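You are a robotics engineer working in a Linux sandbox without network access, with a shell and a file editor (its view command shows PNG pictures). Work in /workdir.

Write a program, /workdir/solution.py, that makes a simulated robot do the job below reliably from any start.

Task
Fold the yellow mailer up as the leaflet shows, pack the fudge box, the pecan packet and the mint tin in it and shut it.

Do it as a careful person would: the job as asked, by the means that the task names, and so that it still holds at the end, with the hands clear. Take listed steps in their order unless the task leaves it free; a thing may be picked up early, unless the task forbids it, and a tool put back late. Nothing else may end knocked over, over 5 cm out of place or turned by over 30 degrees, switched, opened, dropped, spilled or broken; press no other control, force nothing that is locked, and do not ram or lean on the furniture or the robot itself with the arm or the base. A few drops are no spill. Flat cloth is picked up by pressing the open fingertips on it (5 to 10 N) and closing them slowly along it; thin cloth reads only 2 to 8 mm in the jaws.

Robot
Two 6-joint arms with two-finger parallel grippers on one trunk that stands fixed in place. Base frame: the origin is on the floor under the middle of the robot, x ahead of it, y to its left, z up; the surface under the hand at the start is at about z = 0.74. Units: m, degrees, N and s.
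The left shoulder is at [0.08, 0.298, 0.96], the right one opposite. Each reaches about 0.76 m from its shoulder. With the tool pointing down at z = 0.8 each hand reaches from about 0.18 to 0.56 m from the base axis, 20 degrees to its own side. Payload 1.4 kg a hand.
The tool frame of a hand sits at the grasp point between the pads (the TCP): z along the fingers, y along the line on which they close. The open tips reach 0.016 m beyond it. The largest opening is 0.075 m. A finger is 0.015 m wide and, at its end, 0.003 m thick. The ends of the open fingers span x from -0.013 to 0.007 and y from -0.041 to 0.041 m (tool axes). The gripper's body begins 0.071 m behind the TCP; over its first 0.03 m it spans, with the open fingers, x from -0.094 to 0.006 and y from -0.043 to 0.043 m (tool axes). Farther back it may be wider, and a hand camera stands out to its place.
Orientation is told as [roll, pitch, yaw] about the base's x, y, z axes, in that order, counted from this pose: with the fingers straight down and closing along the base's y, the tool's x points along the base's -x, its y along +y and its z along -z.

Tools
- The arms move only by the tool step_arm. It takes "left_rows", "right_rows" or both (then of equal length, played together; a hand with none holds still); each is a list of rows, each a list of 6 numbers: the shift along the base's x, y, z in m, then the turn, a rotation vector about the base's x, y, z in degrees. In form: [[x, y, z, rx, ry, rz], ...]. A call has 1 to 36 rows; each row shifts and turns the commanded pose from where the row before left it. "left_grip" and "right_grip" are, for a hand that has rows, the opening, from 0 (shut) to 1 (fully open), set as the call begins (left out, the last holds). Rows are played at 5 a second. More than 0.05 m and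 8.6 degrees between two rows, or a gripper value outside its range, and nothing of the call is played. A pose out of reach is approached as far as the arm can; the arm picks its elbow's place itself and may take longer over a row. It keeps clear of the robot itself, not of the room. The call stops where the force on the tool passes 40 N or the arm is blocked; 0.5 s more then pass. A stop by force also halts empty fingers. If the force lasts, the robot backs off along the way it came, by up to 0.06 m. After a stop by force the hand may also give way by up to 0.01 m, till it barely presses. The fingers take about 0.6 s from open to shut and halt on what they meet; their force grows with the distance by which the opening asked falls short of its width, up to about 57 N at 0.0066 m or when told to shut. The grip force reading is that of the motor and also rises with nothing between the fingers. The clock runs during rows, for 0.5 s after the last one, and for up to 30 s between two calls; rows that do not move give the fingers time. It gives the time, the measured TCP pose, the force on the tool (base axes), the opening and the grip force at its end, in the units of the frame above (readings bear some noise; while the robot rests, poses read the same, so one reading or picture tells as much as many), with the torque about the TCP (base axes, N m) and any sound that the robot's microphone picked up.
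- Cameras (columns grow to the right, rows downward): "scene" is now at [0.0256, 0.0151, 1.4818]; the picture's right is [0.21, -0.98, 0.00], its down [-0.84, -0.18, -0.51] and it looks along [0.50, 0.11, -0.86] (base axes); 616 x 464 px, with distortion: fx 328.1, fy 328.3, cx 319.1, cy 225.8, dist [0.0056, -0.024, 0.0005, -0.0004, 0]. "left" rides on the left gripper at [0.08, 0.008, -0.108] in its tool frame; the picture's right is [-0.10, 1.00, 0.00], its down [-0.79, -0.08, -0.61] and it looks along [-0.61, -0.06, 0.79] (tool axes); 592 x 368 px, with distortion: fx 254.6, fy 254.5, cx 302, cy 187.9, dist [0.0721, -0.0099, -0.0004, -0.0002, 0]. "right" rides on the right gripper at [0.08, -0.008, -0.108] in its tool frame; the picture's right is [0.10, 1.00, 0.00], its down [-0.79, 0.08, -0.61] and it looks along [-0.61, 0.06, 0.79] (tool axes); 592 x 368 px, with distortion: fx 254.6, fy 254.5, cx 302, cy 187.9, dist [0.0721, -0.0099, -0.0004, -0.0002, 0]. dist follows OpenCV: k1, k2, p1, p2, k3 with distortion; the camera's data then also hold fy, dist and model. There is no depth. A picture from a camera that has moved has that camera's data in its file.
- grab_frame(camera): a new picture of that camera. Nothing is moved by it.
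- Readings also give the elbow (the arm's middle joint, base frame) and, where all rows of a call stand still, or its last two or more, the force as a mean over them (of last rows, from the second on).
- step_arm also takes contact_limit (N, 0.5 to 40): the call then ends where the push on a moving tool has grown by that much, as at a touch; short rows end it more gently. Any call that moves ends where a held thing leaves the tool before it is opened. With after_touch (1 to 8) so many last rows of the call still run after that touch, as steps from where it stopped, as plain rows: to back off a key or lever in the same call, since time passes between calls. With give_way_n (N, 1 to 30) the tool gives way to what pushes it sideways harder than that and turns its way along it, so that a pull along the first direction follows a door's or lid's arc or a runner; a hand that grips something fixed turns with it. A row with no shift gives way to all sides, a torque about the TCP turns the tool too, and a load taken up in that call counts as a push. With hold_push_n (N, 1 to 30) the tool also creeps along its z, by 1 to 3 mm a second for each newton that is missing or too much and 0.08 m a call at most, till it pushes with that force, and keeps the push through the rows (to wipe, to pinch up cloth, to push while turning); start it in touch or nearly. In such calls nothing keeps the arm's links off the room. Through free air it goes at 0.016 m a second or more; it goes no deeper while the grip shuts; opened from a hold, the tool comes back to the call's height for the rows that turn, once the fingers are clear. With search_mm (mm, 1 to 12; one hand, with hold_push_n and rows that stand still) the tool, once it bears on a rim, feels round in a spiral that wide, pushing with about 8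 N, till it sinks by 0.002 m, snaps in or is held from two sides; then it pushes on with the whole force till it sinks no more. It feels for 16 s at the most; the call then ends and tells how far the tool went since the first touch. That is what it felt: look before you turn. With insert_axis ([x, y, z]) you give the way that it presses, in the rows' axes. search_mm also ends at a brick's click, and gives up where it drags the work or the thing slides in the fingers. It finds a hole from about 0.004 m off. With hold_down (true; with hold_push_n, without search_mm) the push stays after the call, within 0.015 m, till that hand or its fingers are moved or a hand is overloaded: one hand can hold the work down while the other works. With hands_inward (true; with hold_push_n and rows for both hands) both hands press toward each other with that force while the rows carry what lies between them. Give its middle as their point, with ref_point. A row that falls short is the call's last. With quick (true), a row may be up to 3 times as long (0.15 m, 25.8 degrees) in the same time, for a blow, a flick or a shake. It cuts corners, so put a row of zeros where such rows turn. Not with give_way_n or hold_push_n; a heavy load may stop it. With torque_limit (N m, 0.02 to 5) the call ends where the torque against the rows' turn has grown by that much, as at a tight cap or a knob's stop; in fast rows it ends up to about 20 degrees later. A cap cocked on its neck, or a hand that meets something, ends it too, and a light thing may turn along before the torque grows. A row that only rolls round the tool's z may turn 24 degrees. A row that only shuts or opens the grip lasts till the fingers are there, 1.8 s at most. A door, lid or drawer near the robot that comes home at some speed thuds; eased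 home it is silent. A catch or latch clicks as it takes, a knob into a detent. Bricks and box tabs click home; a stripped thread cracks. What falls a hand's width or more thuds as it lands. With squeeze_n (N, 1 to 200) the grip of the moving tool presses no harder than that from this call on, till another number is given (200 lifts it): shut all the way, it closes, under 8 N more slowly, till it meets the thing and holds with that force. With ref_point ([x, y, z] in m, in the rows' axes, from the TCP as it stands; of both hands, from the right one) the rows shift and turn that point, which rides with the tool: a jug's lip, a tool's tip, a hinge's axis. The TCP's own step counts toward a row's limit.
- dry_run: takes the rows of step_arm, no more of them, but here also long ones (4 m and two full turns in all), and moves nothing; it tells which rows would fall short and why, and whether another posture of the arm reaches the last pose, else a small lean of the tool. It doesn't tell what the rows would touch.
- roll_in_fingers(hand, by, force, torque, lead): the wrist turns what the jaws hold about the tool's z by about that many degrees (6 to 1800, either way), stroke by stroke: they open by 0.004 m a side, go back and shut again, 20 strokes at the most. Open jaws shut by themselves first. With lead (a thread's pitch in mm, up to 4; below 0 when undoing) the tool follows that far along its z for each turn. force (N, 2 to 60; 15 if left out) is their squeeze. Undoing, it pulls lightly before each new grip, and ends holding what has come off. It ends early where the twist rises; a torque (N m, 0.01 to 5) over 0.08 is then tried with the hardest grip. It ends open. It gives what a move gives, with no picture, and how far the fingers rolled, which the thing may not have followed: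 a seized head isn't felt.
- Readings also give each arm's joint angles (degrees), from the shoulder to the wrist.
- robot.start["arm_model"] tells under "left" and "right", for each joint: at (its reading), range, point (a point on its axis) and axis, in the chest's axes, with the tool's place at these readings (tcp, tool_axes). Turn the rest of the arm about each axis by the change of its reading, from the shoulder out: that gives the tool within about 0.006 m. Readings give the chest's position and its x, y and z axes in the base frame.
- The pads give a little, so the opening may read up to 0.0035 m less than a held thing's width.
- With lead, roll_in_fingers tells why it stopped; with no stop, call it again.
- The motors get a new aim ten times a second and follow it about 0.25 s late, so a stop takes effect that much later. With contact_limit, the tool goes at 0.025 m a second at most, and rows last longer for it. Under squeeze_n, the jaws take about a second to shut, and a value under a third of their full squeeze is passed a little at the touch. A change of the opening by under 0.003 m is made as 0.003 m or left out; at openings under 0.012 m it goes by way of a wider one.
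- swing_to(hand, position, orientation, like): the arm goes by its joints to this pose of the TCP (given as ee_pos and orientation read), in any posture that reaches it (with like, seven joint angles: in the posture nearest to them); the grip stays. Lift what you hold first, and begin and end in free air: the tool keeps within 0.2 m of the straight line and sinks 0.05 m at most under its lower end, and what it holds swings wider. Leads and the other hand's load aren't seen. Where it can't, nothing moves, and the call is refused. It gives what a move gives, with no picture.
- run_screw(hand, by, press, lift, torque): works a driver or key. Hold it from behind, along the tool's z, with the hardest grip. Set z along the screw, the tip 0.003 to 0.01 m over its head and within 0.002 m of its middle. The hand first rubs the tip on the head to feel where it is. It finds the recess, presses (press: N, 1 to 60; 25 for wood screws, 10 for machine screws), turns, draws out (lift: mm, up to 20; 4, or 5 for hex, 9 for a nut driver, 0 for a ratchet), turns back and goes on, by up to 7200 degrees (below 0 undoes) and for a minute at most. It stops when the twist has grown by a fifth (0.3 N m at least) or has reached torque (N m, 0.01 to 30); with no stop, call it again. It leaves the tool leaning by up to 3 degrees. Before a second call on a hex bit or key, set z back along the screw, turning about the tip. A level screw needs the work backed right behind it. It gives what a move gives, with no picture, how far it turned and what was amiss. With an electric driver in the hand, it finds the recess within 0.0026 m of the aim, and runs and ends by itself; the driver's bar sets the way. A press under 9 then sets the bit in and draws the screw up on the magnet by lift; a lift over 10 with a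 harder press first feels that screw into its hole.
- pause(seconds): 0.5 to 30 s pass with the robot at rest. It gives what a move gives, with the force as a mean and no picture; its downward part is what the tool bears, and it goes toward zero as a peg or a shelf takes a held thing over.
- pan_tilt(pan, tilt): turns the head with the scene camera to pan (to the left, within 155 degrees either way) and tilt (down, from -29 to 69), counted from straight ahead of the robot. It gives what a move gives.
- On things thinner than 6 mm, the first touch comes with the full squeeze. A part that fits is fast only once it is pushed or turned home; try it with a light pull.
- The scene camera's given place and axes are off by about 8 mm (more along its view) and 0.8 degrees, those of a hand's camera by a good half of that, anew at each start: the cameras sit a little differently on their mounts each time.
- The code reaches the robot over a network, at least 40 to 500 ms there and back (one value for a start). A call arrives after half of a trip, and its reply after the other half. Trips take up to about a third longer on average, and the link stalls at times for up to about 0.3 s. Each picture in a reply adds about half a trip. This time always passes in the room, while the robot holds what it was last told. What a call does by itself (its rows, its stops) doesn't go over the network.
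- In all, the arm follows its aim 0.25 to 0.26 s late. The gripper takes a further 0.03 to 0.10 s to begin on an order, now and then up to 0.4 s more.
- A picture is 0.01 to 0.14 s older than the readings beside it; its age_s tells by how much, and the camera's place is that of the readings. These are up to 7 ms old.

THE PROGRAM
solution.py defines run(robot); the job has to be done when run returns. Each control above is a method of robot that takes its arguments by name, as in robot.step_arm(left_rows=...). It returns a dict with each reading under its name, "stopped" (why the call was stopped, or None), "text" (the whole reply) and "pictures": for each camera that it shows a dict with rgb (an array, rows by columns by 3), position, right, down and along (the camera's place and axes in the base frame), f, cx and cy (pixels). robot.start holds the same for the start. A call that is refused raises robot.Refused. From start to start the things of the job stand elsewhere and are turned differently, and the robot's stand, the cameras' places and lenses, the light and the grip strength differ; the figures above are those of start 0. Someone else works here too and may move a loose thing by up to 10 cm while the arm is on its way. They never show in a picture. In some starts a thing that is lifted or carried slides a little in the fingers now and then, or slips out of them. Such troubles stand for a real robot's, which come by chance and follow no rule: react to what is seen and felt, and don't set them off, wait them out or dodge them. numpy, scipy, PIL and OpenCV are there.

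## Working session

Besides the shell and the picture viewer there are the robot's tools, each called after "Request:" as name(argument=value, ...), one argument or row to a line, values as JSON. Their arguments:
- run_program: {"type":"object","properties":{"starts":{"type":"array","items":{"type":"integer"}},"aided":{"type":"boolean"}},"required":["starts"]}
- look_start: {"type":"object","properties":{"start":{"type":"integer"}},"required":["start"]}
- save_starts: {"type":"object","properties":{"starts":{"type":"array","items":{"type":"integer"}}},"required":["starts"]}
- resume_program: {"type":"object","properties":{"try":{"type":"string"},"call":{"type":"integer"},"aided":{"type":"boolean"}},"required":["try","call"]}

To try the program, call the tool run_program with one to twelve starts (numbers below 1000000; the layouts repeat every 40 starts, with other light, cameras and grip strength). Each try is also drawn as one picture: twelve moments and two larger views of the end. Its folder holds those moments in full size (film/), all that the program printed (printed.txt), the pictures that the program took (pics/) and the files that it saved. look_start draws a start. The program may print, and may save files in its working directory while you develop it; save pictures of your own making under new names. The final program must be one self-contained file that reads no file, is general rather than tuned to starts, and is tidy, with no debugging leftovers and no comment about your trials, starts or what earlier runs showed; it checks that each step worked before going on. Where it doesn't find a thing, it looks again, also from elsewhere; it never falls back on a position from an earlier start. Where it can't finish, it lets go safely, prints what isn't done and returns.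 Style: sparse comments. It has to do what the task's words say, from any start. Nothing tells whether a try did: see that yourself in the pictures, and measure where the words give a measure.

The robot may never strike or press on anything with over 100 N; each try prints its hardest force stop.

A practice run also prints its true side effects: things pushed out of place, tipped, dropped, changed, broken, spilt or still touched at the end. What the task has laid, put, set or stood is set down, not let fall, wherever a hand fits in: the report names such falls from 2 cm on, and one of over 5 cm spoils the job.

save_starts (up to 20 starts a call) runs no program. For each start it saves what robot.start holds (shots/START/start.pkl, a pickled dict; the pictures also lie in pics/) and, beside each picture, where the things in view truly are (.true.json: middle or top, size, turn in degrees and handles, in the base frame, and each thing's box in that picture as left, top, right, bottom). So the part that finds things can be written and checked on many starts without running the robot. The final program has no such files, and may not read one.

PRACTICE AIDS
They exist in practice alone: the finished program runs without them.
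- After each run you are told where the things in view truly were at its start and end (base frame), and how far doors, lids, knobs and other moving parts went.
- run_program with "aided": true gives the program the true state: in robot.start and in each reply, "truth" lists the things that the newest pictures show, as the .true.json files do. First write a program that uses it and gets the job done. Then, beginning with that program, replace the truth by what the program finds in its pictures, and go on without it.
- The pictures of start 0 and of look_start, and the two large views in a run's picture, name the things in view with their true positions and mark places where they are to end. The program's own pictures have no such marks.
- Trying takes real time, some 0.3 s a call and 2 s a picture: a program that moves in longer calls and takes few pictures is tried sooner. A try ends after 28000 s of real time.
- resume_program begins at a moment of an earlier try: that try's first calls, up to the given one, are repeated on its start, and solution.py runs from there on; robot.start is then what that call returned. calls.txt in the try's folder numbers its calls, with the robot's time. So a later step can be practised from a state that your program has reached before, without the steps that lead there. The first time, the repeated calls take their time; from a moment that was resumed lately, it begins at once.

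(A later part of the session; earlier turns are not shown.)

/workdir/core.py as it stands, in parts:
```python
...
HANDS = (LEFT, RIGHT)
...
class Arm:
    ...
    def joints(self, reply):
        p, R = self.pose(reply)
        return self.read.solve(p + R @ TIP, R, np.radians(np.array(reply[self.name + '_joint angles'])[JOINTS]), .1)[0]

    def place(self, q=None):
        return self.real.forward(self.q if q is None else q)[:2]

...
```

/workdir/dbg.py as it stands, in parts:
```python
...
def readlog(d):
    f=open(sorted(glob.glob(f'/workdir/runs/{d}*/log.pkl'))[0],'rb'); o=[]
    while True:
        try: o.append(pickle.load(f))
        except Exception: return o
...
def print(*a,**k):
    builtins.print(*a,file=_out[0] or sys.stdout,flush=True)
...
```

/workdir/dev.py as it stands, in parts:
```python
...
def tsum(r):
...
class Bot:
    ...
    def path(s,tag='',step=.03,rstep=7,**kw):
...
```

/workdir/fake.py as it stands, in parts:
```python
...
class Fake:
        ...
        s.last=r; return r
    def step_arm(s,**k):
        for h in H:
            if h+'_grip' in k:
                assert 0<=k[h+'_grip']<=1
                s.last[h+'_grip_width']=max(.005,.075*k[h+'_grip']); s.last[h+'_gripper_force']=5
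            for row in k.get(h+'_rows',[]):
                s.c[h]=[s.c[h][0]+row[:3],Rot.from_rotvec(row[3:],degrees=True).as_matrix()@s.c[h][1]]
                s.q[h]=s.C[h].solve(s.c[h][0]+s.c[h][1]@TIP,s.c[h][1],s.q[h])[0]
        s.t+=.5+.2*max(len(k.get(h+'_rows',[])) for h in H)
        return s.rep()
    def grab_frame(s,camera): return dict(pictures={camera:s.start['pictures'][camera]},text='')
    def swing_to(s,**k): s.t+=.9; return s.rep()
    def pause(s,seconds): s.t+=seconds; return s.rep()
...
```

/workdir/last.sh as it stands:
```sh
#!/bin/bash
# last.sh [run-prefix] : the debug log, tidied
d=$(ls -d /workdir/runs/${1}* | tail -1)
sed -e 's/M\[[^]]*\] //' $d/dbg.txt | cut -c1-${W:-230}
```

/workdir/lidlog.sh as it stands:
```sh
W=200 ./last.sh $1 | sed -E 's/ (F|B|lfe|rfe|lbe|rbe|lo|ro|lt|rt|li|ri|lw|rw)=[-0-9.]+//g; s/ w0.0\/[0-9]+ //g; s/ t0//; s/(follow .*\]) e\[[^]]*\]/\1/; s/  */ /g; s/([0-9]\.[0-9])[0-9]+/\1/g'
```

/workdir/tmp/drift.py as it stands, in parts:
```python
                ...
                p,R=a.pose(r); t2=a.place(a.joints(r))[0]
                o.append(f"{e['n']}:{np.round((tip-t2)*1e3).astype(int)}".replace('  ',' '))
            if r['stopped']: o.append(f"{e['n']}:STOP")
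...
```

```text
truly, at the end (base frame, m): fudge box middle [0.579, 0.346, 0.749], turned 100.0 degrees; pecan packet middle [0.464, 0.369, 0.748], turned 158.0 degrees; mint tin middle [0.517, -0.367, 0.748], turned 17.0 degrees
truly, parts that move: yellow mailer right inner wall turns from 90 (shut) to 0 (open) degrees: 0 at the start, 0 to 0 on the way, 0 at the end; yellow mailer right wall top turns from 90 (shut) to 0 (open) degrees: 0 at the start, 0 to 0 on the way, -0 at the end; yellow mailer right outer wall turns from 90 (shut) to 0 (open) degrees: -0 at the start, -0.4 to 0.6 on the way, -0.4 at the end; yellow mailer right back ear turns from 90 (shut) to 0 (open) degrees: 0 at the start, 0 to 0.7 on the way, 0.7 at the end; yellow mailer right front ear turns from 90 (shut) to 0 (open) degrees: -0 at the start, -0 to 0.7 on the way, 0.7 at the end; yellow mailer front wall turns from 90 (shut) to 0 (open) degrees: 0 at the start, -0.3 to 0.1 on the way, -0.3 at the end; yellow mailer left front ear turns from 90 (shut) to 0 (open) degrees: -0 at the start, -0 to 85.2 on the way, 47.5 at the end; yellow mailer left outer wall turns from 90 (shut) to 0 (open) degrees: -0 at the start, -0 to 0.4 on the way, 0.1 at the end
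DIGEST
[130] see q-1538.00 err(107.0,166.3,42.4) 
[130] 244s TROUBLE raise_wall the mailer does not look as it should  | M[0.201, -0.003, 0.171] y37 t128 
[132] see q-659.29 err(107.0,166.3,42.4) 
[132] 245s TROUBLE raise_wall the mailer does not look as it should  | M[0.201, -0.003, 0.171] y37 t128 
[134] see q-769.17 err(107.0,166.3,42.4) 
[134] 246s TROUBLE raise_wall the mailer does not look as it should  | M[0.201, -0.003, 0.171] y37 t128 
[134] FAILED Trouble('the mailer does not look as it should')
[134] 246s END 04:17:50 04:21:24 | M[0.201, -0.003, 0.171] y37 t128

start 1: the program ran to its end; ended at 792 s after 404 calls; force stops 0; side effects: care box front is still touched; picture: runs/105_start1/film.png
truly, at the start (base frame, m): yellow mailer middle [0.518, -0.126, 0.741], turned 66.0 degrees; fudge box middle [0.485, 0.358, 0.749], turned -81.0 degrees; yellow mailer inside top [0.514, -0.124, 0.743], turned 66.0 degrees; pecan packet middle [0.347, 0.251, 0.748], turned -152.0 degrees; mint tin middle [0.363, -0.247, 0.748], turned -28.0 degrees; yellow mailer tuck flap middle [0.287, -0.025, 0.741], turned to -0.0 degrees (shut 90.0, open 0.0); yellow mailer right lid wing middle [0.403, 0.04, 0.741], turned to 0.0 degrees (shut 90.0, open 0.0); yellow mailer left inner wall middle [0.439, -0.306, 0.741], turned to 0.0 degrees (shut 90.0, open 0.0); yellow mailer lid middle [0.361, -0.057, 0.741], turned to -0.0 degrees (shut 90.0, open 0.0); yellow mailer left wall top middle [0.453, -0.274, 0.741], turned to 0.0 degrees (shut 90.0, open 0.0); yellow mailer right back ear middle [0.486, 0.013, 0.741], turned to 0.0 degrees (shut 90.0, open 0.0); yellow mailer left back ear middle [0.395, -0.196, 0.741], turned to 0.0 degrees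 (shut 90.0, open 0.0); yellow mailer left outer wall middle [0.468, -0.241, 0.741], turned to -0.0 degrees (shut 90.0, open 0.0); yellow mailer left lid wing middle [0.319, -0.154, 0.741], turned to 0.0 degrees (shut 90.0, open 0.0); yellow mailer back wall middle [0.439, -0.091, 0.741], turned to -0.0 degrees (shut 90.0, open 0.0); yellow mailer left front ear middle [0.551, -0.264, 0.741], turned to -0.0 degrees (shut 90.0, open 0.0)
truly, at the end (base frame, m): yellow mailer middle [0.412, 0.003, 0.742], turned -90.0 degrees; fudge box middle [0.485, 0.358, 0.749], turned -81.0 degrees; yellow mailer inside top [0.416, 0.003, 0.743], turned -90.0 degrees; pecan packet middle [0.367, 0.378, 0.748], turned 160.0 degrees; mint tin middle [0.366, -0.439, 0.748], turned 20.0 degrees; yellow mailer right front ear middle [0.351, -0.111, 0.772], turned to -0.8 degrees (shut 90.0, open 0.0); yellow mailer front wall middle [0.351, 0.003, 0.773], turned to 77.0 degrees (shut 90.0, open 0.0); yellow mailer right outer wall middle [0.412, -0.123, 0.742], turned to 0.2 degrees (shut 90.0, open 0.0); yellow mailer left inner wall middle [0.413, 0.2, 0.742], turned to 0.5 degrees (shut 90.0, open 0.0); yellow mailer left wall top middle [0.413, 0.165, 0.742], turned to -0.5 degrees (shut 90.0, open 0.0); yellow mailer right wall top middle [0.412, -0.159, 0.742], turned to 0.0 degrees (shut 90.0, open 0.0); yellow mailer left front ear middle [0.351, 0.117, 0.772], turned to -2.5 degrees (shut 90.0, open 0.0); yellow mailer left outer wall middle [0.413, 0.129, 0.742], turned to 0.0 degrees (shut 90.0, open 0.0); yellow mailer right back ear middle [0.482, -0.111, 0.768], turned to -0.7 degrees (shut 90.0, open 0.0); yellow mailer right inner wall middle [0.412, -0.194, 0.742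], turned to -0.0 degrees (shut 90.0, open 0.0); yellow mailer back wall middle [0.483, 0.003, 0.77], turned to 59.5 degrees (shut 90.0, open 0.0)
truly, parts that move: yellow mailer tuck flap turns from 90 (shut) to 0 (open) degrees: -0 at the start, -0 to -0 on the way, -0 at the end; yellow mailer right lid wing turns from 90 (shut) to 0 (open) degrees: 0 at the start, 0 to 0.6 on the way, 0.5 at the end; yellow mailer left inner wall turns from 90 (shut) to 0 (open) degrees: 0 at the start, -0.8 to 0.8 on the way, 0.5 at the end; yellow mailer lid turns from 90 (shut) to 0 (open) degrees: -0 at the start, -1.1 to 0.7 on the way, -0.9 at the end; yellow mailer left wall top turns from 90 (shut) to 0 (open) degrees: 0 at the start, -0.7 to 0.8 on the way, -0.5 at the end; yellow mailer right back ear turns from 90 (shut) to 0 (open) degrees: 0 at the start, -4.7 to 0.4 on the way, -0.7 at the end; yellow mailer left back ear turns from 90 (shut) to 0 (open) degrees: 0 at the start, -4.9 to 84.6 on the way, 11.9 at the end; yellow mailer left outer wall turns from 90 (shut) to 0 (open) degrees: -0 at the start, -0.6 to 7 on the way, 0 at the end
DIGEST
[208] 420s TROUBLE fold_ears the edge of the left liner was not caught span | M[0.411, 0.0, 0.741] y-90 t0 F=77 B=64 lfe=-3 rfe=-1 lbe=12 
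[257] 513s TROUBLE fold_ears the edge of the left liner was not caught span | M[0.411, 0.003, 0.741] y-90 t0 F=78 B=62 lfe=-3 rfe=-1 lbe=12 
[306] 605s TROUBLE fold_ears the edge of the left liner was not caught span | M[0.413, 0.005, 0.741] y-90 t0 F=78 B=61 lfe=-3 lbe=12 
[355] 698s TROUBLE fold_ears the edge of the left liner was not caught span | M[0.413, 0.007, 0.741] y-89 t0 F=77 B=60 lfe=-2 lbe=12 
[404] 792s TROUBLE fold_ears the edge of the left liner was not caught span | M[0.412, 0.003, 0.742] y-90 t0 F=77 B=59 lfe=-2 lbe=12 
[404] FAILED Trouble('the edge of the left liner was not caught')
[404] 792s END 04:17:51 04:31:13 | M[0.412, 0.003, 0.742] y-90 t0 F=77 B=59 lfe=-2 lbe=12

start 2: the program ran to its end; ended at 829 s after 474 calls; force stops 0; side effects: none; picture: runs/105_start2/film.png
truly, at the start (base frame, m): yellow mailer middle [0.411, 0.076, 0.741], turned -160.0 degrees; fudge box middle [0.262, 0.341, 0.749], turned 42.0 degrees; yellow mailer inside top [0.412, 0.072, 0.743], turned -160.0 degrees; pecan packet middle [0.434, 0.341, 0.748], turned 17.0 degrees; mint tin middle [0.365, -0.325, 0.748], turned 91.0 degrees; yellow mailer right back ear middle [0.332, -0.042, 0.741], turned to 0.0 degrees (shut 90.0, open 0.0); yellow mailer right wall top middle [0.258, 0.022, 0.741], turned to 0.0 degrees (shut 90.0, open 0.0); yellow mailer right inner wall middle [0.225, 0.01, 0.741], turned to 0.0 degrees (shut 90.0, open 0.0); yellow mailer right lid wing middle [0.368, -0.121, 0.741], turned to 0.0 degrees (shut 90.0, open 0.0); yellow mailer right outer wall middle [0.292, 0.034, 0.741], turned to -0.0 degrees (shut 90.0, open 0.0); yellow mailer right front ear middle [0.275, 0.118, 0.741], turned to -0.0 degrees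 (shut 90.0, open 0.0); yellow mailer front wall middle [0.382, 0.157, 0.741], turned to 0.0 degrees (shut 90.0, open 0.0); yellow mailer back wall middle [0.44, -0.006, 0.741], turned to -0.0 degrees (shut 90.0, open 0.0); yellow mailer lid middle [0.468, -0.086, 0.741], turned to -0.0 degrees (shut 90.0, open 0.0); yellow mailer tuck flap middle [0.495, -0.162, 0.741], turned to -0.0 degrees (shut 90.0, open 0.0); yellow mailer left front ear middle [0.489, 0.194, 0.741], turned to -0.0 degrees (shut 90.0, open 0.0)
truly, at the end (base frame, m): yellow mailer middle [0.468, 0.011, 0.741], turned -89.0 degrees; fudge box middle [0.262, 0.341, 0.749], turned 42.0 degrees; yellow mailer inside top [0.472, 0.011, 0.743], turned -89.0 degrees; pecan packet middle [0.459, 0.014, 0.751], turned 1.0 degrees; mint tin middle [0.364, -0.367, 0.748], turned -134.0 degrees
truly, parts that move: yellow mailer right back ear turns from 90 (shut) to 0 (open) degrees: 0 at the start, -4.9 to 145.6 on the way, 89.5 at the end; yellow mailer right wall top turns from 90 (shut) to 0 (open) degrees: 0 at the start, -2 to 98.6 on the way, 92 at the end; yellow mailer right inner wall turns from 90 (shut) to 0 (open) degrees: 0 at the start, -0.1 to 112.4 on the way, 87.4 at the end; yellow mailer right lid wing turns from 90 (shut) to 0 (open) degrees: 0 at the start, -3.2 to 1.1 on the way, -1.3 at the end; yellow mailer right outer wall turns from 90 (shut) to 0 (open) degrees: -0 at the start, -1.7 to 90.4 on the way, 89.6 at the end; yellow mailer right front ear turns from 90 (shut) to 0 (open) degrees: -0 at the start, -5.8 to 151.4 on the way, 89.5 at the end; yellow mailer front wall turns from 90 (shut) to 0 (open) degrees: 0 at the start, 0 to 140.7 on the way, 89.3 at the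 end; yellow mailer back wall turns from 90 (shut) to 0 (open) degrees: -0 at the start, -0.2 to 139.9 on the way, 90.5 at the end
DIGEST
[146] see q0.97 err(-3.7,-9.0,-2.9) 
[410] 724s TROUBLE pack the pecan packet is not in the box  | M[0.468, 0.011, 0.741] y-89 t0 
[426] 750s TROUBLE pack the pecan packet is not in sight lay_in>spot | M[0.468, 0.011, 0.741] y-89 t0 
[442] 776s TROUBLE pack the pecan packet is not in sight lay_in>spot | M[0.468, 0.011, 0.741] y-89 t0 
[458] 802s TROUBLE pack the pecan packet is not in sight lay_in>spot | M[0.468, 0.011, 0.741] y-89 t0 
[474] 829s TROUBLE pack the pecan packet is not in sight lay_in>spot | M[0.468, 0.011, 0.741] y-89 t0 
[474] FAILED Trouble('the pecan packet is not in sight')
[474] 829s END 04:16:58 04:31:48 | M[0.468, 0.011, 0.741] y-89 t0

start 6: the program ran to its end; ended at 1015 s after 492 calls; force stops 0; side effects: none; picture: runs/105_start6/film.png
truly, at the start (base frame, m): yellow mailer middle [0.335, 0.0, 0.741], turned -86.0 degrees; fudge box middle [0.413, 0.23, 0.749], turned 84.0 degrees; yellow mailer inside top [0.339, 0.0, 0.743], turned -86.0 degrees; pecan packet middle [0.581, 0.24, 0.748], turned -137.0 degrees; mint tin middle [0.415, -0.377, 0.748], turned -81.0 degrees; yellow mailer left wall top middle [0.325, 0.161, 0.741], turned to 0.0 degrees (shut 90.0, open 0.0); yellow mailer right outer wall middle [0.343, -0.126, 0.741], turned to -0.0 degrees (shut 90.0, open 0.0); yellow mailer left inner wall middle [0.323, 0.197, 0.741], turned to 0.0 degrees (shut 90.0, open 0.0); yellow mailer left outer wall middle [0.328, 0.126, 0.741], turned to -0.0 degrees (shut 90.0, open 0.0); yellow mailer right front ear middle [0.258, -0.119, 0.741], turned to -0.0 degrees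 (shut 90.0, open 0.0); yellow mailer right wall top middle [0.346, -0.162, 0.741], turned to 0.0 degrees (shut 90.0, open 0.0); yellow mailer left back ear middle [0.413, 0.119, 0.741], turned to 0.0 degrees (shut 90.0, open 0.0); yellow mailer right inner wall middle [0.348, -0.197, 0.741], turned to 0.0 degrees (shut 90.0, open 0.0); yellow mailer right back ear middle [0.427, -0.108, 0.741], turned to 0.0 degrees (shut 90.0, open 0.0); yellow mailer front wall middle [0.249, -0.006, 0.741], turned to 0.0 degrees (shut 90.0, open 0.0); yellow mailer left front ear middle [0.243, 0.108, 0.741], turned to -0.0 degrees (shut 90.0, open 0.0)
truly, at the end (base frame, m): yellow mailer middle [0.449, 0.012, 0.741], turned -89.0 degrees; fudge box middle [0.401, 0.393, 0.749], turned 163.0 degrees; yellow mailer inside top [0.453, 0.012, 0.743], turned -89.0 degrees; pecan packet middle [0.435, 0.014, 0.751], turned -178.0 degrees; mint tin middle [0.436, 0.009, 0.768], turned 3.0 degrees
truly, parts that move: yellow mailer left wall top turns from 90 (shut) to 0 (open) degrees: 0 at the start, -4.4 to 99.1 on the way, 92.5 at the end; yellow mailer right outer wall turns from 90 (shut) to 0 (open) degrees: -0 at the start, -2.3 to 90.4 on the way, 89.6 at the end; yellow mailer left inner wall turns from 90 (shut) to 0 (open) degrees: 0 at the start, -0.9 to 111.3 on the way, 86.8 at the end; yellow mailer left outer wall turns from 90 (shut) to 0 (open) degrees: -0 at the start, -0.2 to 90.4 on the way, 89.6 at the end; yellow mailer right front ear turns from 90 (shut) to 0 (open) degrees: -0 at the start, -5.3 to 152.4 on the way, 89.5 at the end; yellow mailer right wall top turns from 90 (shut) to 0 (open) degrees: 0 at the start, -4 to 99.2 on the way, 88.7 at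 the end; yellow mailer left back ear turns from 90 (shut) to 0 (open) degrees: 0 at the start, -4.8 to 144.3 on the way, 89.5 at the end; yellow mailer right inner wall turns from 90 (shut) to 0 (open) degrees: 0 at the start, -0.9 to 112.5 on the way, 90.7 at the end
DIGEST
[428] 885s TROUBLE pack the mint tin is not in the box  | M[0.449, 0.012, 0.741] y-89 t0 
[444] 918s TROUBLE pack the mint tin is not in sight lay_in>spot | M[0.449, 0.012, 0.741] y-89 t0 
[460] 950s TROUBLE pack the mint tin is not in sight lay_in>spot | M[0.449, 0.012, 0.741] y-89 t0 
[476] 983s TROUBLE pack the mint tin is not in sight lay_in>spot | M[0.449, 0.012, 0.741] y-89 t0 
[492] 1015s TROUBLE pack the mint tin is not in sight lay_in>spot | M[0.449, 0.012, 0.741] y-89 t0 
[492] FAILED Trouble('the mint tin is not in sight')
[492] 1015s END 04:17:23 04:34:08 | M[0.449, 0.012, 0.741] y-89 t0

start 8: the program ran to its end; ended at 151 s after 97 calls; force stops 0; side effects: none; picture: runs/105_start8/film.png
truly, at the start (base frame, m): yellow mailer middle [0.411, 0.033, 0.741], turned 174.0 degrees; fudge box middle [0.244, 0.453, 0.749], turned -79.0 degrees; yellow mailer inside top [0.41, 0.029, 0.743], turned 174.0 degrees; pecan packet middle [0.563, 0.25, 0.748], turned -90.0 degrees; mint tin middle [0.238, -0.258, 0.748], turned 81.0 degrees; yellow mailer right back ear middle [0.288, -0.04, 0.741], turned to 0.0 degrees (shut 90.0, open 0.0); yellow mailer right outer wall middle [0.286, 0.046, 0.741], turned to -0.0 degrees (shut 90.0, open 0.0); yellow mailer right wall top middle [0.25, 0.05, 0.741], turned to 0.0 degrees (shut 90.0, open 0.0); yellow mailer right inner wall middle [0.215, 0.054, 0.741], turned to 0.0 degrees (shut 90.0, open 0.0); yellow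 mailer right lid wing middle [0.287, -0.126, 0.741], turned to 0.0 degrees (shut 90.0, open 0.0); yellow mailer back wall middle [0.401, -0.054, 0.741], turned to -0.0 degrees (shut 90.0, open 0.0); yellow mailer right front ear middle [0.307, 0.13, 0.741], turned to -0.0 degrees (shut 90.0, open 0.0); yellow mailer lid middle [0.392, -0.138, 0.741], turned to -0.0 degrees (shut 90.0, open 0.0); yellow mailer front wall middle [0.42, 0.118, 0.741], turned to 0.0 degrees (shut 90.0, open 0.0); yellow mailer tuck flap middle [0.383, -0.219, 0.741], turned to -0.0 degrees (shut 90.0, open 0.0); yellow mailer left back ear middle [0.515, -0.064, 0.741], turned to 0.0 degrees (shut 90.0, open 0.0)
truly, at the end (base frame, m): yellow mailer middle [0.411, 0.033, 0.741], turned 174.0 degrees; fudge box middle [0.244, 0.453, 0.749], turned -79.0 degrees; yellow mailer inside top [0.41, 0.029, 0.743], turned 174.0 degrees; pecan packet middle [0.563, 0.25, 0.748], turned -90.0 degrees; mint tin middle [0.238, -0.258, 0.748], turned 81.0 degrees; yellow mailer right lid wing middle [0.287, -0.126, 0.741], turned to 0.0 degrees (shut 90.0, open 0.0); yellow mailer tuck flap middle [0.383, -0.219, 0.741], turned to -0.0 degrees (shut 90.0, open 0.0); yellow mailer lid middle [0.392, -0.138, 0.741], turned to -0.0 degrees (shut 90.0, open 0.0); yellow mailer right back ear middle [0.288, -0.04, 0.741], turned to 0.0 degrees (shut 90.0, open 0.0); yellow mailer back wall middle [0.401, -0.054, 0.741], turned to -0.0 degrees (shut 90.0, open 0.0); yellow mailer left lid wing middle [0.497, -0.149, 0.741], turned to 0.0 degrees (shut 90.0, open 0.0); yellow mailer right outer wall middle [0.286, 0.046, 0.741], turned to -0.0 degrees (shut 90.0, open 0.0); yellow mailer right wall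 top middle [0.25, 0.05, 0.741], turned to 0.0 degrees (shut 90.0, open 0.0); yellow mailer right inner wall middle [0.215, 0.054, 0.741], turned to 0.0 degrees (shut 90.0, open 0.0); yellow mailer left back ear middle [0.515, -0.064, 0.741], turned to 0.0 degrees (shut 90.0, open 0.0); yellow mailer right front ear middle [0.307, 0.13, 0.741], turned to -0.0 degrees (shut 90.0, open 0.0)
truly, parts that move: yellow mailer right back ear turns from 90 (shut) to 0 (open) degrees: 0 at the start, 0 to 0 on the way, 0 at the end; yellow mailer right outer wall turns from 90 (shut) to 0 (open) degrees: -0 at the start, -0 to -0 on the way, -0 at the end; yellow mailer right wall top turns from 90 (shut) to 0 (open) degrees: 0 at the start, 0 to 0 on the way, 0 at the end; yellow mailer right inner wall turns from 90 (shut) to 0 (open) degrees: 0 at the start, 0 to 0 on the way, 0 at the end; yellow mailer right lid wing turns from 90 (shut) to 0 (open) degrees: 0 at the start, 0 to 0 on the way, 0 at the end; yellow mailer back wall turns from 90 (shut) to 0 (open) degrees: -0 at the start, -0 to -0 on the way, -0 at the end; yellow mailer right front ear turns from 90 (shut) to 0 (open) degrees: -0 at the start, -0 to -0 on the way, -0 at the end; yellow mailer lid turns from 90 (shut) to 0 (open) degrees: -0 at the start, -0 to -0 on the way, -0 at the end
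DIGEST
[43] 72s TROUBLE clear_table a move fell short park>pick>follow>move>play | M[0.411, 0.033, 0.741] y174 t0 
[56] 91s TROUBLE clear_table a move fell short park>pick>follow>move>play | M[0.411, 0.033, 0.741] y174 t0 
[69] 110s TROUBLE clear_table a move fell short park>pick>follow>move>play | M[0.411, 0.033, 0.741] y174 t0 
[83] 131s TROUBLE clear_table a move fell short park>pick>follow>move>play>play | M[0.411, 0.033, 0.741] y174 t0 
[97] 151s TROUBLE clear_table a move fell short park>pick>follow>move>play>play | M[0.411, 0.033, 0.741] y174 t0 
[97] FAILED Trouble('a move fell short')
[97] 151s END 04:17:24 04:19:32 | M[0.411, 0.033, 0.741] y174 t0
```

```bash
cd /workdir && for r in 5 11; do ./lidlog.sh 105_start$r | sed -n '/STEP shut/,$p' | grep -v '^ *File\|^ *\^\|^ *~' | head -32 | cut -c1-170; echo; done
```

```text
[462] 847s STEP shut
[466] planted l[28 86 5] e[2 1 -2] F[-3 -1 18] | y-70 L=20 
[472] 868s lid 21.4 1.1 [-3. -9.4 0. ] 1.6 0.9
[472] looked | y-70 L=20 
[475] bent l[29 94 5] e[1 2 -2] F[-1 4 14]r[-19 14 158] e[7 -93 -111] F[5 -10 21] | y-68 L=19 T=69 
[481] 892s lid 63.1 43.5 [ 1.0 -27.0 0. ] -1.1 0.6
[481] looked | y-53 t90 L=22 T=33 
[484] before r[-13 -106 75] e[1 4 2] F[-1 -2 2] | y-59 t90 L=24 T=33 
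[485] follow [ 0 -5 -4] r[-12 -95 80] F[-1 -1 1] | y-60 t90 L=23 T=33 
[486] follow [ 0 -9 -6] r[-12 -89 81] F[1 1 1] | y-60 t90 L=24 T=33 
[487] follow [ 0 -14 -10] r[-12 -82 80] F[0 -1 3] | y-61 t90 L=24 T=33 
[488] follow [ -1 -16 -8] r[-11 -78 72] F[0 -1 2] | y-62 t97 L=24 T=27 
[489] follow [ -1 -11 -7] r[-11 -78 71] F[1 -1 4] | y-62 t97 L=24 T=27 
[490] follow [ 1 -12 -6] r[-13 -71 70] F[0 -2 3] | y-65 t97 L=25 T=23 
[491] follow [ 1 -10 -5] r[-13 -68 69] F[1 -2 4] | y-65 t98 L=25 T=20 
[492] follow [-2 -8 -3] r[-10 -65 69] F[-2 0 0] | y-65 t98 L=25 T=20 
[493] follow [-2 -4 0] r[-10 -65 70] F[-1 -2 1] | y-65 t98 L=25 T=21 
[494] follow [-4 -2 2] r[-8 -62 70] F[-1 -1 1] | y-64 t98 L=25 T=21 
[495] follow [-3 -1 2] r[-9 -58 71] F[0 -2 1] | y-65 t97 L=25 T=22 
[496] follow [-1 -3 -1] r[-11 -51 74] F[1 -1 0] | y-67 t95 L=25 T=23 
[502] 925s lid 81.5 32.2 [22.8 10.0 0. ] -2.8 0.6
[502] looked | y-67 t93 L=22 T=24 
 <503> right hand out of reach, approached as far as the arm can: row 23 (row 23: the arm would meet the robot's body; short by 0.0 m and 6.0 degrees)
[503] 930s TROUBLE shut a move fell short crease_flap>hover>play
[513] see q0.5 err(-8.1,-65.7,35.5) moved 23/40 L~58 T~52 | y-67 t90 L=22 T=24 
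[513] 944s TROUBLE shut the mailer does not look as it should 
[515] see q0.6 err(-8.3,-66.3,35.5) moved 23/40 L~63 T~42 | y-67 t90 L=22 T=24 
[515] 946s STEP shut
 <518> stopped in row 7 (left hand): the force on the tool passed its limit at 40 N (the readings are from after the stop); the commanded pose is now the measured one
[518] 952s TROUBLE shut stopped in row 7 (left hand): the force on the tool passed its limit at 40 N (the readings are from after the stop); the commanded pose is now the
[524] see q0.7 err(-12.8,-103.6,89.7) moved 45/57 L~15 T~42 | y-64 t90 L=21 T=25 
[524] 961s STEP shut

[496] 913s STEP shut
[500] planted l[28 83 3] e[2 4 0] F[-2 -2 15] | y-75 L=21 
[506] 935s lid 24.6 91.7 [-14.6 2.1 0. ] 1.1 0.8
[506] looked | y-75 L=21 
[509] shut l[29 78 2] e[1 7 1] F[0 1 15]r[0 -38 56] e[-12 4 14] F[1 -1 11] | y-66 L=32 
[515] 956s lid 31.4 72.9 [-18.7 16.3 0. ] 0.7 0.6
[515] looked | y-66 L=23 
[518] before r[23 -24 166] e[-5 8 2] F[3 -4 4] w53.7/0 | y-68 L=15 T=-11 
[519] follow [-4 7 1] r[22 -23 160] F[1 -2 3] w53.7/0 | y-68 L=14 T=-11 
[520] follow [-1 4 2] r[19 -20 153] F[4 -6 3] w53.7/0 | y-68 L=13 T=-12 
[521] follow [ 0 -1 0] r[18 -13 148] F[1 -4 2] w53.7/0 | y-72 L=7 T=-4 
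[522] follow [ 1 -5 -2] r[17 -13 144] F[1 -1 3] w53.7/0 | y-72 L=7 T=-4 
[523] follow [ 0 -7 0] r[18 -14 134] F[0 0 1] w54.0/0 | y-72 L=8 T=-3 
[524] follow [-1 -7 -1] r[19 -17 128] F[0 1 0] w54.0/0 | y-72 L=10 T=-3 
[525] follow [-1 -3 -1] r[19 -23 121] F[-1 1 -1] w54.0/0 | y-72 L=12 T=-2 
[526] follow [-1 -3 -2] r[19 -25 114] F[0 -1 1] w54.0/0 | y-72 L=13 T=-2 
[527] follow [-1 -1 -1] r[19 -22 108] F[0 -1 0] w54.0/0 | y-72 L=12 T=-2 
[528] follow [-1 -2 0] r[19 -16 104] F[1 -1 0] w54.0/0 | y-72 L=11 T=-2 
[529] follow [ 1 -1 -1] r[17 -12 102] F[2 -2 1] w54.0/0 | y-72 L=10 T=-3 
[530] follow [-2 4 4] r[20 -17 91] F[0 0 1] w54.0/0 | y-72 L=12 T=-2 
[531] follow [-3 3 6] r[21 -18 84] F[0 -2 0] w54.0/0 | y-72 L=12 T=-2 
[532] follow [-5 7 8] r[23 -26 81] F[0 1 -1] w54.0/0 | y-72 L=14 T=-2 
[533] follow [-8 16 19] r[26 -39 66] F[0 -2 1] w54.0/0 | y-72 L=14 T=-2 
[534] follow [-4 17 9] r[22 -44 73] F[2 -3 1] w54.0/0 | y-78 L=10 
[540] 986s lid 18.5 -0.3 [-15.8 -21.0 0. ] -0.6 0.8
[540] looked | y-78 L=16 
[543] bent l[30 83 3] e[0 7 0] F[-2 1 16]r[-3 -66 43] e[-9 -13 4] F[0 -1 1] | y-77 L=16 
[549] 1010s lid 12.9 106.9 [-14.3 -3.7 0. ] 6.1 0.8
[549] looked | y-77 L=16 
[552] shut l[29 87 3] e[1 7 0] F[-2 1 16]r[0 -40 52] e[-12 6 18] F[0 1 7] | y-77 L=16 
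[558] 1032s lid 13.9 105.2 [-14.0 0.6 0. ] 5.5 0.8
[558] looked | y-77 L=16 
```

```bash
cd /workdir && ./lidlog.sh 105_start10 | sed -n '/STEP shut/,$p' | grep -v '^ *File\|^ *\^\|^ *~' | grep -v 'follow' | cut -c1-150; ./lidlog.sh 103 | grep -v follow | head -12 | cut -c1-150
```

```text
[542] 996s STEP shut
[546] planted l[29 90 7] e[1 -3 -4] F[0 -1 13] | y-87 L=61 
[552] 1017s lid 62.5 -0.8 [-2.8 -7.2 0. ] 1.3 0.9
[552] looked | y-87 L=61 
[555] bent l[31 94 6] e[-1 0 -3] F[-1 2 15]r[-5 -79 45] e[-7 0 2] F[5 -7 7] | y-87 L=86 T=49 
[561] 1040s lid 65.6 21.0 [-2.5 1.1 0. ] 0.8 0.9
[561] looked | y-87 L=63 T=22 
[564] before r[-9 -109 90] e[-3 4 3] F[2 -3 1] | y-87 L=63 T=23 
[583] 1074s lid 36.1 56.1 [-3.0 -0.5 0. ] 2.5 0.9
[583] looked | y-86 L=35 
[586] before r[20 -24 171] e[-2 2 2] F[0 0 0] w54.0/0 | y-86 L=35 T=55 
 <601> stopped in row 1 (right hand): the held thing left the tool; the commanded pose is now the measured one
[609] 1104s lid 65.9 50.5 [-1.3 1.1 0. ] 2.2 0.9
[609] looked | y-85 L=64 T=52 
[612] before r[-12 -103 62] e[0 1 2] F[1 -1 1] | y-85 L=64 T=52 
[630] 1136s lid 33.0 58.8 [-0.9 0.1 0. ] 3.8 0.9
[630] looked | y-84 L=32 
[633] before r[19 -18 176] e[-1 0 1] F[1 1 0] w54.0/0 | y-84 L=32 T=57 
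 <649> stopped in row 1 (right hand): the held thing left the tool; the commanded pose is now the measured one
[657] 1167s lid 66.2 55.1 [-0.8 0.3 0. ] 3.5 0.9
[657] looked | y-84 L=64 T=56 
[660] before r[-12 -100 59] e[0 1 0] F[0 -1 1] | y-84 L=64 T=56 
[677] 1198s lid 37.1 59.1 [0.7 0.6 0. ] 5.6 0.9
[677] looked | y-82 L=36 
[680] before r[20 -25 168] e[-2 1 1] F[1 0 1] w53.8/0 | y-82 L=36 T=58 
 <695> stopped in row 1 (right hand): the held thing left the tool; the commanded pose is now the measured one
 <697> right hand out of reach, approached as far as the arm can: row 1 (row 1: the arm would meet the other arm; short by 0.0 m and 1.0 degrees)
[707] see q0.9 err(0.5,0.3,-0.1) moved 5/7 L~79 T~63 | y-80 
[707] 1235s STEP shut
[711] planted l[28 90 6] e[2 -3 -3] F[-2 -2 16] | y-79 L=64 
[717] 1257s lid 65.9 57.6 [-4.4 -8.4 0. ] 1.6 0.9
[717] looked | y-79 L=64 T=58 
[720] before r[-11 -97 57] e[-1 -1 0] F[0 -2 0] | y-79 L=64 T=59 
[737] 1288s lid 39.3 59.5 [-1.2 3.2 0. ] 3.4 0.9
[737] looked | y-77 L=38 
[740] before r[20 -29 163] e[-2 1 2] F[1 0 1] w53.5/0 | y-77 L=38 T=59 
[760] 1315s lid 74.4 98.7 [-1.4 1.0 0. ] 3.0 0.9
[760] looked | y-77 L=72 T=104 
[763] shut l[28 92 6] e[2 -1 -3] F[-2 0 16]r[-6 -40 64] e[-6 6 6] F[3 -2 13] | y-77 L=92 T=88 
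[769] 1336s lid 86.8 84.7 [-1.3 0.1 0. ] 2.8 0.9
[769] looked | y-77 L=92 T=88 
[771] 1344s END 04:16:55 04:38:22
resumed ('093_start3', 494)
[498] planted l[30 88 8] e[0 -1 -5] F[-2 -3 15] | y-85 L=61 
[502] bent l[31 84 6] e[-1 3 -3] F[-1 2 16]r[-6 -80 50] e[-6 0 -2] F[8 -11 12] | y-86 L=86 T=50 
[508] 1073s lid 65.6 20.9 [-3.8 -4.3 0. ] -0.2 0.9
[508] looked | y-86 L=64 T=23 
[511] before r[-10 -110 89] e[-2 5 5] F[1 -2 1] | y-86 L=63 T=24 
[530] 1110s lid 35.3 54.7 [-2.2 -0.8 0. ] 2.1 0.9
[530] looked | y-84 L=34 
[533] before r[22 -23 173] e[-4 3 3] F[-1 2 0] w54.0/0 | y-84 L=34 T=56 
 <549> stopped in row 5 (right hand): the held thing left the tool; the commanded pose is now the measured one
[556] 1145s lid 61.6 103.9 [-4.0 -0.2 0. ] 1.9 0.9
[556] looked | y-84 L=60 T=106 
```

```bash
cd /workdir && for r in 5 11 10; do W=250 ./last.sh 105_start$r | sed -n '/STEP fold_wings/,/STEP shut/p' | sed -E 's/ (F|B|lfe|rfe|lbe|rbe|lo|ro|lt|rt|li|ri)=[-0-9.]+//g' | cut -c1-190; echo; done; W=250 ./last.sh 104_start17 | sed -n '/STEP fold_wings/,/STEP shut/p' | sed -E 's/ (F|B|lfe|rfe|lbe|rbe|lo|ro|lt|rt|li|ri)=[-0-9.]+//g' | cut -c1-190
```

```text
[442] 799s STEP fold_wings
[444] see q0.90 err(1.3,1.6,-0.6) moved 0/-0  | y-91 t0 lw=-9 
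[448] pinched l[-118 54 134] e[-2 2 -1] F[-1 -1 3] w2.1/57 r[122 54 133] e[-2 2 0] F[1 0 4] w2.1/56  | y-91 t0 
[449] folded l[-104 24 134] e[0 1 0] F[-1 1 1] w2.1/57 r[105 22 133] e[0 3 1] F[1 2 3] w2.1/57  | y-91 t0 L=-2 lw=54 rw=54 
[450] folded l[-71 12 131] e[1 6 7] F[-1 2 0] w20.2/0 r[78 16 133] e[2 2 1] F[2 -2 2] w2.1/57  | y-90 t0 L=-1 lw=96 rw=94 
[451] folded l[-69 -32 78] e[-1 12 16] F[-1 1 1] w20.2/0 r[76 -19 90] e[4 2 2] F[2 1 3] w2.1/57  | y-89 t0 L=39 lw=97 rw=95 
[456] on l[-21 10 124] e[1 -3 0] F[0 4 1] w0.0/42 r[81 -20 89] e[-1 3 3] F[1 0 2] w2.1/57  | y-91 t0 L=40 lw=88 rw=92 
[459] down l[-30 -20 59] e[10 0 14] F[0 1 2] w0.0/42  | y-71 t0 L=21 lw=83 rw=80 
[462] see q0.74 err(1.4,-0.0,-0.5) moved 66/20 lw~88 rw~68 | y-71 t0 lw=83 rw=80 
[462] wings  | y-71 t0 lw=83 rw=80 
[462] 847s STEP shut

[476] 864s STEP fold_wings
[478] see q0.89 err(0.7,2.0,0.5) moved 1/0  | y-91 t0 
[482] pinched l[-119 53 133] e[-1 3 0] F[-2 -1 5] w2.2/51 r[120 56 133] e[0 1 1] F[2 -1 4] w1.9/51  | y-91 t1 
[483] folded l[-105 23 133] e[1 3 1] F[-1 2 3] w2.2/50 r[103 24 134] e[1 2 0] F[1 2 2] w1.9/51  | y-91 t0 L=-2 lw=54 rw=54 
[484] folded l[-70 12 131] e[0 5 7] F[-1 1 0] w20.3/1 r[76 18 133] e[4 0 1] F[4 -1 0] w1.9/51  | y-89 t0 lw=100 rw=95 
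[485] folded l[-69 -32 76] e[0 11 18] F[-2 1 0] w20.3/1 r[76 -18 92] e[4 1 0] F[2 0 2] w2.2/52  | y-89 t0 L=40 lw=100 rw=95 
[490] on l[-22 11 122] e[2 -4 1] F[1 3 1] w0.0/38 r[80 -19 92] e[0 1 0] F[0 1 3] w1.9/51  | y-91 t0 L=41 lw=88 rw=92 
[493] down l[-30 -18 58] e[10 -1 15] F[0 1 2] w0.0/38  | y-75 t0 L=21 lw=80 rw=80 
[496] see q0.67 err(5.5,11.0,-10.2) moved 56/6 lw~72 rw~78 | y-75 t0 lw=80 rw=80 
[496] wings  | y-75 t0 lw=80 rw=80 
[496] 913s STEP shut

[522] 948s STEP fold_wings
[524] see q0.89 err(0.2,0.2,-0.4) moved 0/-0  | y-89 t0 
[528] pinched l[-118 55 133] e[-2 2 1] F[0 1 4] w2.2/58 r[120 54 134] e[0 2 -1] F[2 -1 4] w2.0/58  | y-89 t0 
[529] folded l[-104 24 133] e[0 2 1] F[-1 2 3] w2.2/59 r[103 24 134] e[1 1 -1] F[-1 0 2] w2.0/58  | y-88 t0 L=-2 lw=52 rw=55 
[530] folded l[-70 13 130] e[1 4 7] F[0 2 0] w20.2/1 r[78 17 135] e[2 1 -1] F[4 -2 1] w2.0/58  | y-87 t0 L=-2 lw=95 rw=95 
[531] folded l[-68 -31 77] e[-1 11 17] F[-1 1 2] w20.2/1 r[75 -17 93] e[5 0 -1] F[2 0 2] w2.0/58  | y-86 t0 L=39 lw=100 rw=96 
[536] on l[-22 15 126] e[2 -9 -2] F[0 4 2] w0.0/43 r[79 -17 93] e[1 0 -1] F[0 0 3] w2.0/57  | y-88 t0 L=40 lw=88 rw=94 
[539] down l[-21 -11 76] e[1 -9 -3] F[-2 1 12] w0.0/43  | y-87 t0 L=88 lw=89 rw=89 
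[542] see q0.96 err(0.9,0.3,-0.2) moved 4/2 lw~88 rw~88 | y-87 t0 
[542] wings  | y-87 t0 
[542] 996s STEP shut

[438] 853s STEP fold_wings
[440] see q0.90 err(-1.5,0.8,-0.4) moved 0/0  | y-90 t0 lw=-10 rw=-1 
[444] pinched l[-120 55 133] e[0 1 0] F[-2 0 4] w2.0/54 r[122 54 132] e[-2 2 2] F[1 0 4] w2.0/54  | y-90 t0 L=-2 
[445] folded l[-104 23 134] e[0 2 0] F[-1 1 2] w2.0/54 r[106 25 133] e[-1 1 1] F[1 2 3] w2.0/54  | y-90 t0 L=-2 lw=53 rw=54 
[446] folded l[-70 12 131] e[0 6 6] F[-1 1 -1] w20.2/1 r[79 18 133] e[1 0 1] F[3 -1 1] w2.0/53  | y-89 t0 L=-1 lw=96 rw=94 
[447] folded l[-68 -30 78] e[-2 9 16] F[-3 1 1] w20.2/0 r[78 -19 90] e[2 2 2] F[1 0 2] w2.0/54  | y-89 t0 L=40 lw=96 rw=95 
[452] on l[-23 11 123] e[3 -5 1] F[-1 4 1] w0.0/40 r[81 -20 90] e[-1 2 2] F[0 0 3] w2.0/54  | y-90 t0 L=40 lw=88 rw=93 
[455] down l[-22 -13 75] e[2 -7 -2] F[-1 0 8] w0.0/40  | y-89 t0 L=88 lw=89 rw=89 
[458] see q0.81 err(-0.2,0.6,-0.1) moved 1/1 lw~88 rw~88 L~97 | y-89 t0 
[458] wings  | y-89 t0 
[458] 904s STEP shut
```

```bash
cd /workdir && cat > tmp/tr.py <<'E'
import sys; sys.path.insert(0,'/workdir')
from dbg import *
run,n0,n1=sys.argv[1],int(sys.argv[2]),int(sys.argv[3]); drop=sys.argv[4] if len(sys.argv)>4 else 'F|B|lfe|rfe|lbe|rbe|lo|ro|lt|rt|li|ri'
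for e in readlog(run):
    if e['name'] in('step_arm','swing_to') and n0<=e['n']<=n1:
        d=e['d']; r=d['reply']; o=f"{e['n']} "
        for h in HANDS:
            if e['name']=='swing_to' or h+'_rows' not in e['args']: continue
            a=d['arm'][h]; t=a.place(a.joints(r))[0]; f=lambda v:' '.join(str(int(round(x))) for x in v)
            o+=f"{h[0]}{len(e['args'][h+'_rows'])}[{f(d['R'].T@(t-d['t'])*1e3)}] e[{f(d['R'].T@(a.place()[0]-t)*1e3)}] F[{f(d['R'].T@np.array(r[h+'_force']))}] w{r[h+'_grip_width']*1e3:.1f}/{r[h+'_gripper_force']:.0f} "
        print(o,re.sub(f' ({drop})=[-0-9.]+','',tsum(r)))
E
python3 tmp/tr.py 105_start5 451 461; python3 tmp/tr.py 105_start11 485 495;  python3 tmp/tr.py 105_start10 531 540; ls runs/105_start5 runs/105_start5/film runs/105_start5/pics | head -60 | tr '\n' ' '
```

```text
451 l16[-69 -32 78] e[-1 12 16] F[-1 1 1] w20.2/0 r16[76 -19 90] e[4 2 2] F[2 1 3] w2.1/57  M[0.437, 0.002, 0.742] y-89 t0 L=39 lw=97 rw=95 
452 r2[81 -20 89] e[-1 2 3] F[0 1 3] w2.1/57  M[0.438, -0.001, 0.742] y-90 t0 L=40 lw=94 rw=93 
453 l5[-73 -27 85] e[3 6 9] F[0 0 0] w30.2/0  M[0.438, -0.001, 0.741] y-91 t0 L=40 lw=88 rw=92 
454 l15[-201 -42 153] e[1 -8 -3] F[1 -2 0] w30.2/0  M[0.438, -0.001, 0.741] y-91 t0 L=40 lw=88 rw=92 
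455 l23[-20 27 145] e[0 3 -3] F[0 -3 0] w0.0/42  M[0.438, -0.001, 0.742] y-91 t0 L=40 lw=88 rw=92 
456 l6[-21 10 124] e[1 -3 0] F[0 4 1] w0.0/42  M[0.438, -0.001, 0.741] y-91 t0 L=40 lw=88 rw=92 
457 r4[82 -21 88] e[-2 3 4] F[-1 1 1] w18.1/0  M[0.438, -0.001, 0.741] y-91 t0 L=40 lw=88 rw=88 
458 r16[203 -45 149] e[-3 -5 1] F[-1 -1 -1] w18.1/0  M[0.438, -0.001, 0.741] y-91 t0 L=39 lw=88 rw=88 
459 l12[-30 -20 59] e[10 0 14] F[0 1 2] w0.0/42  M[0.376, -0.009, 0.741] y-71 t0 L=21 lw=83 rw=80 
460 l14[-150 46 186] e[0 -6 -6] F[-1 -3 0] w0.0/42  M[0.375, -0.009, 0.741] y-71 t0 L=21 lw=83 rw=80 
461 l14[-445 -208 263] e[-1 1 -3] F[-1 1 1] w0.0/42 r14[455 -192 259] e[-1 2 1] F[0 0 -2] w18.1/0  M[0.375, -0.009, 0.741] y-71 t0 lw=83 rw=80 
485 l16[-69 -32 76] e[0 11 18] F[-2 1 0] w20.3/1 r16[76 -18 92] e[4 1 0] F[2 0 2] w2.2/52  M[0.438, -0.002, 0.742] y-89 t0 L=40 lw=100 rw=95 
486 r2[79 -18 92] e[1 1 0] F[0 0 4] w1.9/51  M[0.439, -0.003, 0.741] y-90 t0 L=41 lw=99 rw=93 
487 l5[-75 -26 82] e[6 6 12] F[0 0 0] w30.2/0  M[0.439, -0.003, 0.741] y-91 t0 L=41 lw=89 rw=93 
488 l15[-202 -42 153] e[2 -8 -3] F[0 -2 0] w30.0/0  M[0.439, -0.003, 0.741] y-91 t0 L=41 lw=88 rw=92 
489 l23[-19 28 143] e[-1 1 -1] F[0 -3 0] w0.0/38  M[0.439, -0.003, 0.741] y-91 t0 L=41 lw=88 rw=92 
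490 l6[-22 11 122] e[2 -4 1] F[1 3 1] w0.0/38  M[0.439, -0.003, 0.741] y-91 t0 L=41 lw=88 rw=92 
491 r4[83 -21 87] e[-3 4 5] F[0 1 1] w18.1/0  M[0.439, -0.003, 0.741] y-91 t0 L=41 lw=88 rw=88 
492 r16[205 -42 150] e[-5 -8 0] F[0 -1 0] w18.1/0  M[0.439, -0.003, 0.741] y-91 t0 L=40 lw=88 rw=88 
493 l12[-30 -18 58] e[10 -1 15] F[0 1 2] w0.0/38  M[0.372, -0.011, 0.741] y-75 t0 L=21 lw=80 rw=80 
494 l14[-152 45 178] e[2 -5 2] F[-1 -2 0] w0.0/38  M[0.37, -0.011, 0.741] y-75 t0 L=21 lw=80 rw=80 
495 l14[-450 -201 261] e[-3 1 -1] F[0 1 0] w0.0/38 r14[447 -196 264] e[0 0 -4] F[1 0 -1] w18.1/0  M[0.37, -0.011, 0.741] y-75 t0 lw=80 rw=80 
531 l16[-68 -31 77] e[-1 11 17] F[-1 1 2] w20.2/1 r16[75 -17 93] e[5 0 -1] F[2 0 2] w2.0/58  M[0.453, 0.009, 0.742] y-86 t0 L=39 lw=100 rw=96 
532 r2[77 -17 93] e[3 0 -1] F[0 0 4] w2.0/58  M[0.453, 0.009, 0.741] y-87 t0 L=40 lw=100 rw=96 
533 l5[-74 -25 84] e[4 5 9] F[-2 0 2] w30.2/1  M[0.455, 0.008, 0.741] y-88 t0 L=39 lw=90 rw=94 
534 l15[-202 -43 152] e[2 -7 -2] F[0 -1 0] w30.2/0  M[0.455, 0.008, 0.741] y-88 t0 L=40 lw=88 rw=94 
535 l23[-19 27 142] e[-1 2 0] F[0 -2 0] w0.0/43  M[0.455, 0.008, 0.741] y-88 t0 L=40 lw=88 rw=94 
536 l6[-22 15 126] e[2 -9 -2] F[0 4 2] w0.0/43  M[0.455, 0.008, 0.741] y-88 t0 L=40 lw=88 rw=94 
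537 r4[81 -19 88] e[-1 2 4] F[0 2 1] w17.9/0  M[0.454, 0.008, 0.741] y-88 t0 L=39 lw=88 rw=88 
538 r16[204 -44 150] e[-4 -6 0] F[0 -2 0] w17.9/0  M[0.453, 0.008, 0.741] y-88 t0 L=39 lw=88 rw=88 
539 l12[-21 -11 76] e[1 -9 -3] F[-2 1 12] w0.0/43  M[0.452, 0.008, 0.741] y-87 t0 L=88 lw=89 rw=89 
540 l14[-154 40 176] e[4 0 4] F[0 -2 -1] w0.0/42  M[0.451, 0.008, 0.741] y-87 t0 L=61 lw=88 rw=88 
runs/105_start5: backdrop.pkl calls.txt dbg.txt film film.png log.pkl p003_scene.pkl p005_left.pkl p006_scene.pkl p008_left.pkl p009_scene.pkl p011_left.pkl p012_scene.pkl p014_left.pkl p015_scene.pkl p017_left.pkl p018_scene.pkl p021_right.pkl p022_scene.pkl p024_right.pkl p025_scene.pkl p027_right.pkl p028_scene.pkl p030_right.pkl p031_scene.pkl p033_right.pkl p034_scene.pkl p036_scene.pkl p037_scene.pkl p038_scene.pkl p042_left.pkl p054_scene.pkl p058_left.pkl p070_scene.pkl p073_scene.pkl p095_scene.pkl p097_scene.pkl p108_scene.pkl p110_scene.pkl p119_scene.pkl p122_scene.pkl p137_scene.pkl p139_scene.pkl p151_scene.pkl p153_scene.pkl p162_scene.pkl p164_scene.pkl p173_scene.pkl p175_scene.pkl p186_scene.pkl p188_scene.pkl p194_scene.pkl p209_scene.pkl p216_scene.pkl p223_scene.pkl p235_scene.pkl p237_scene.pkl p243_scene.pkl p258_scene.pkl 
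```

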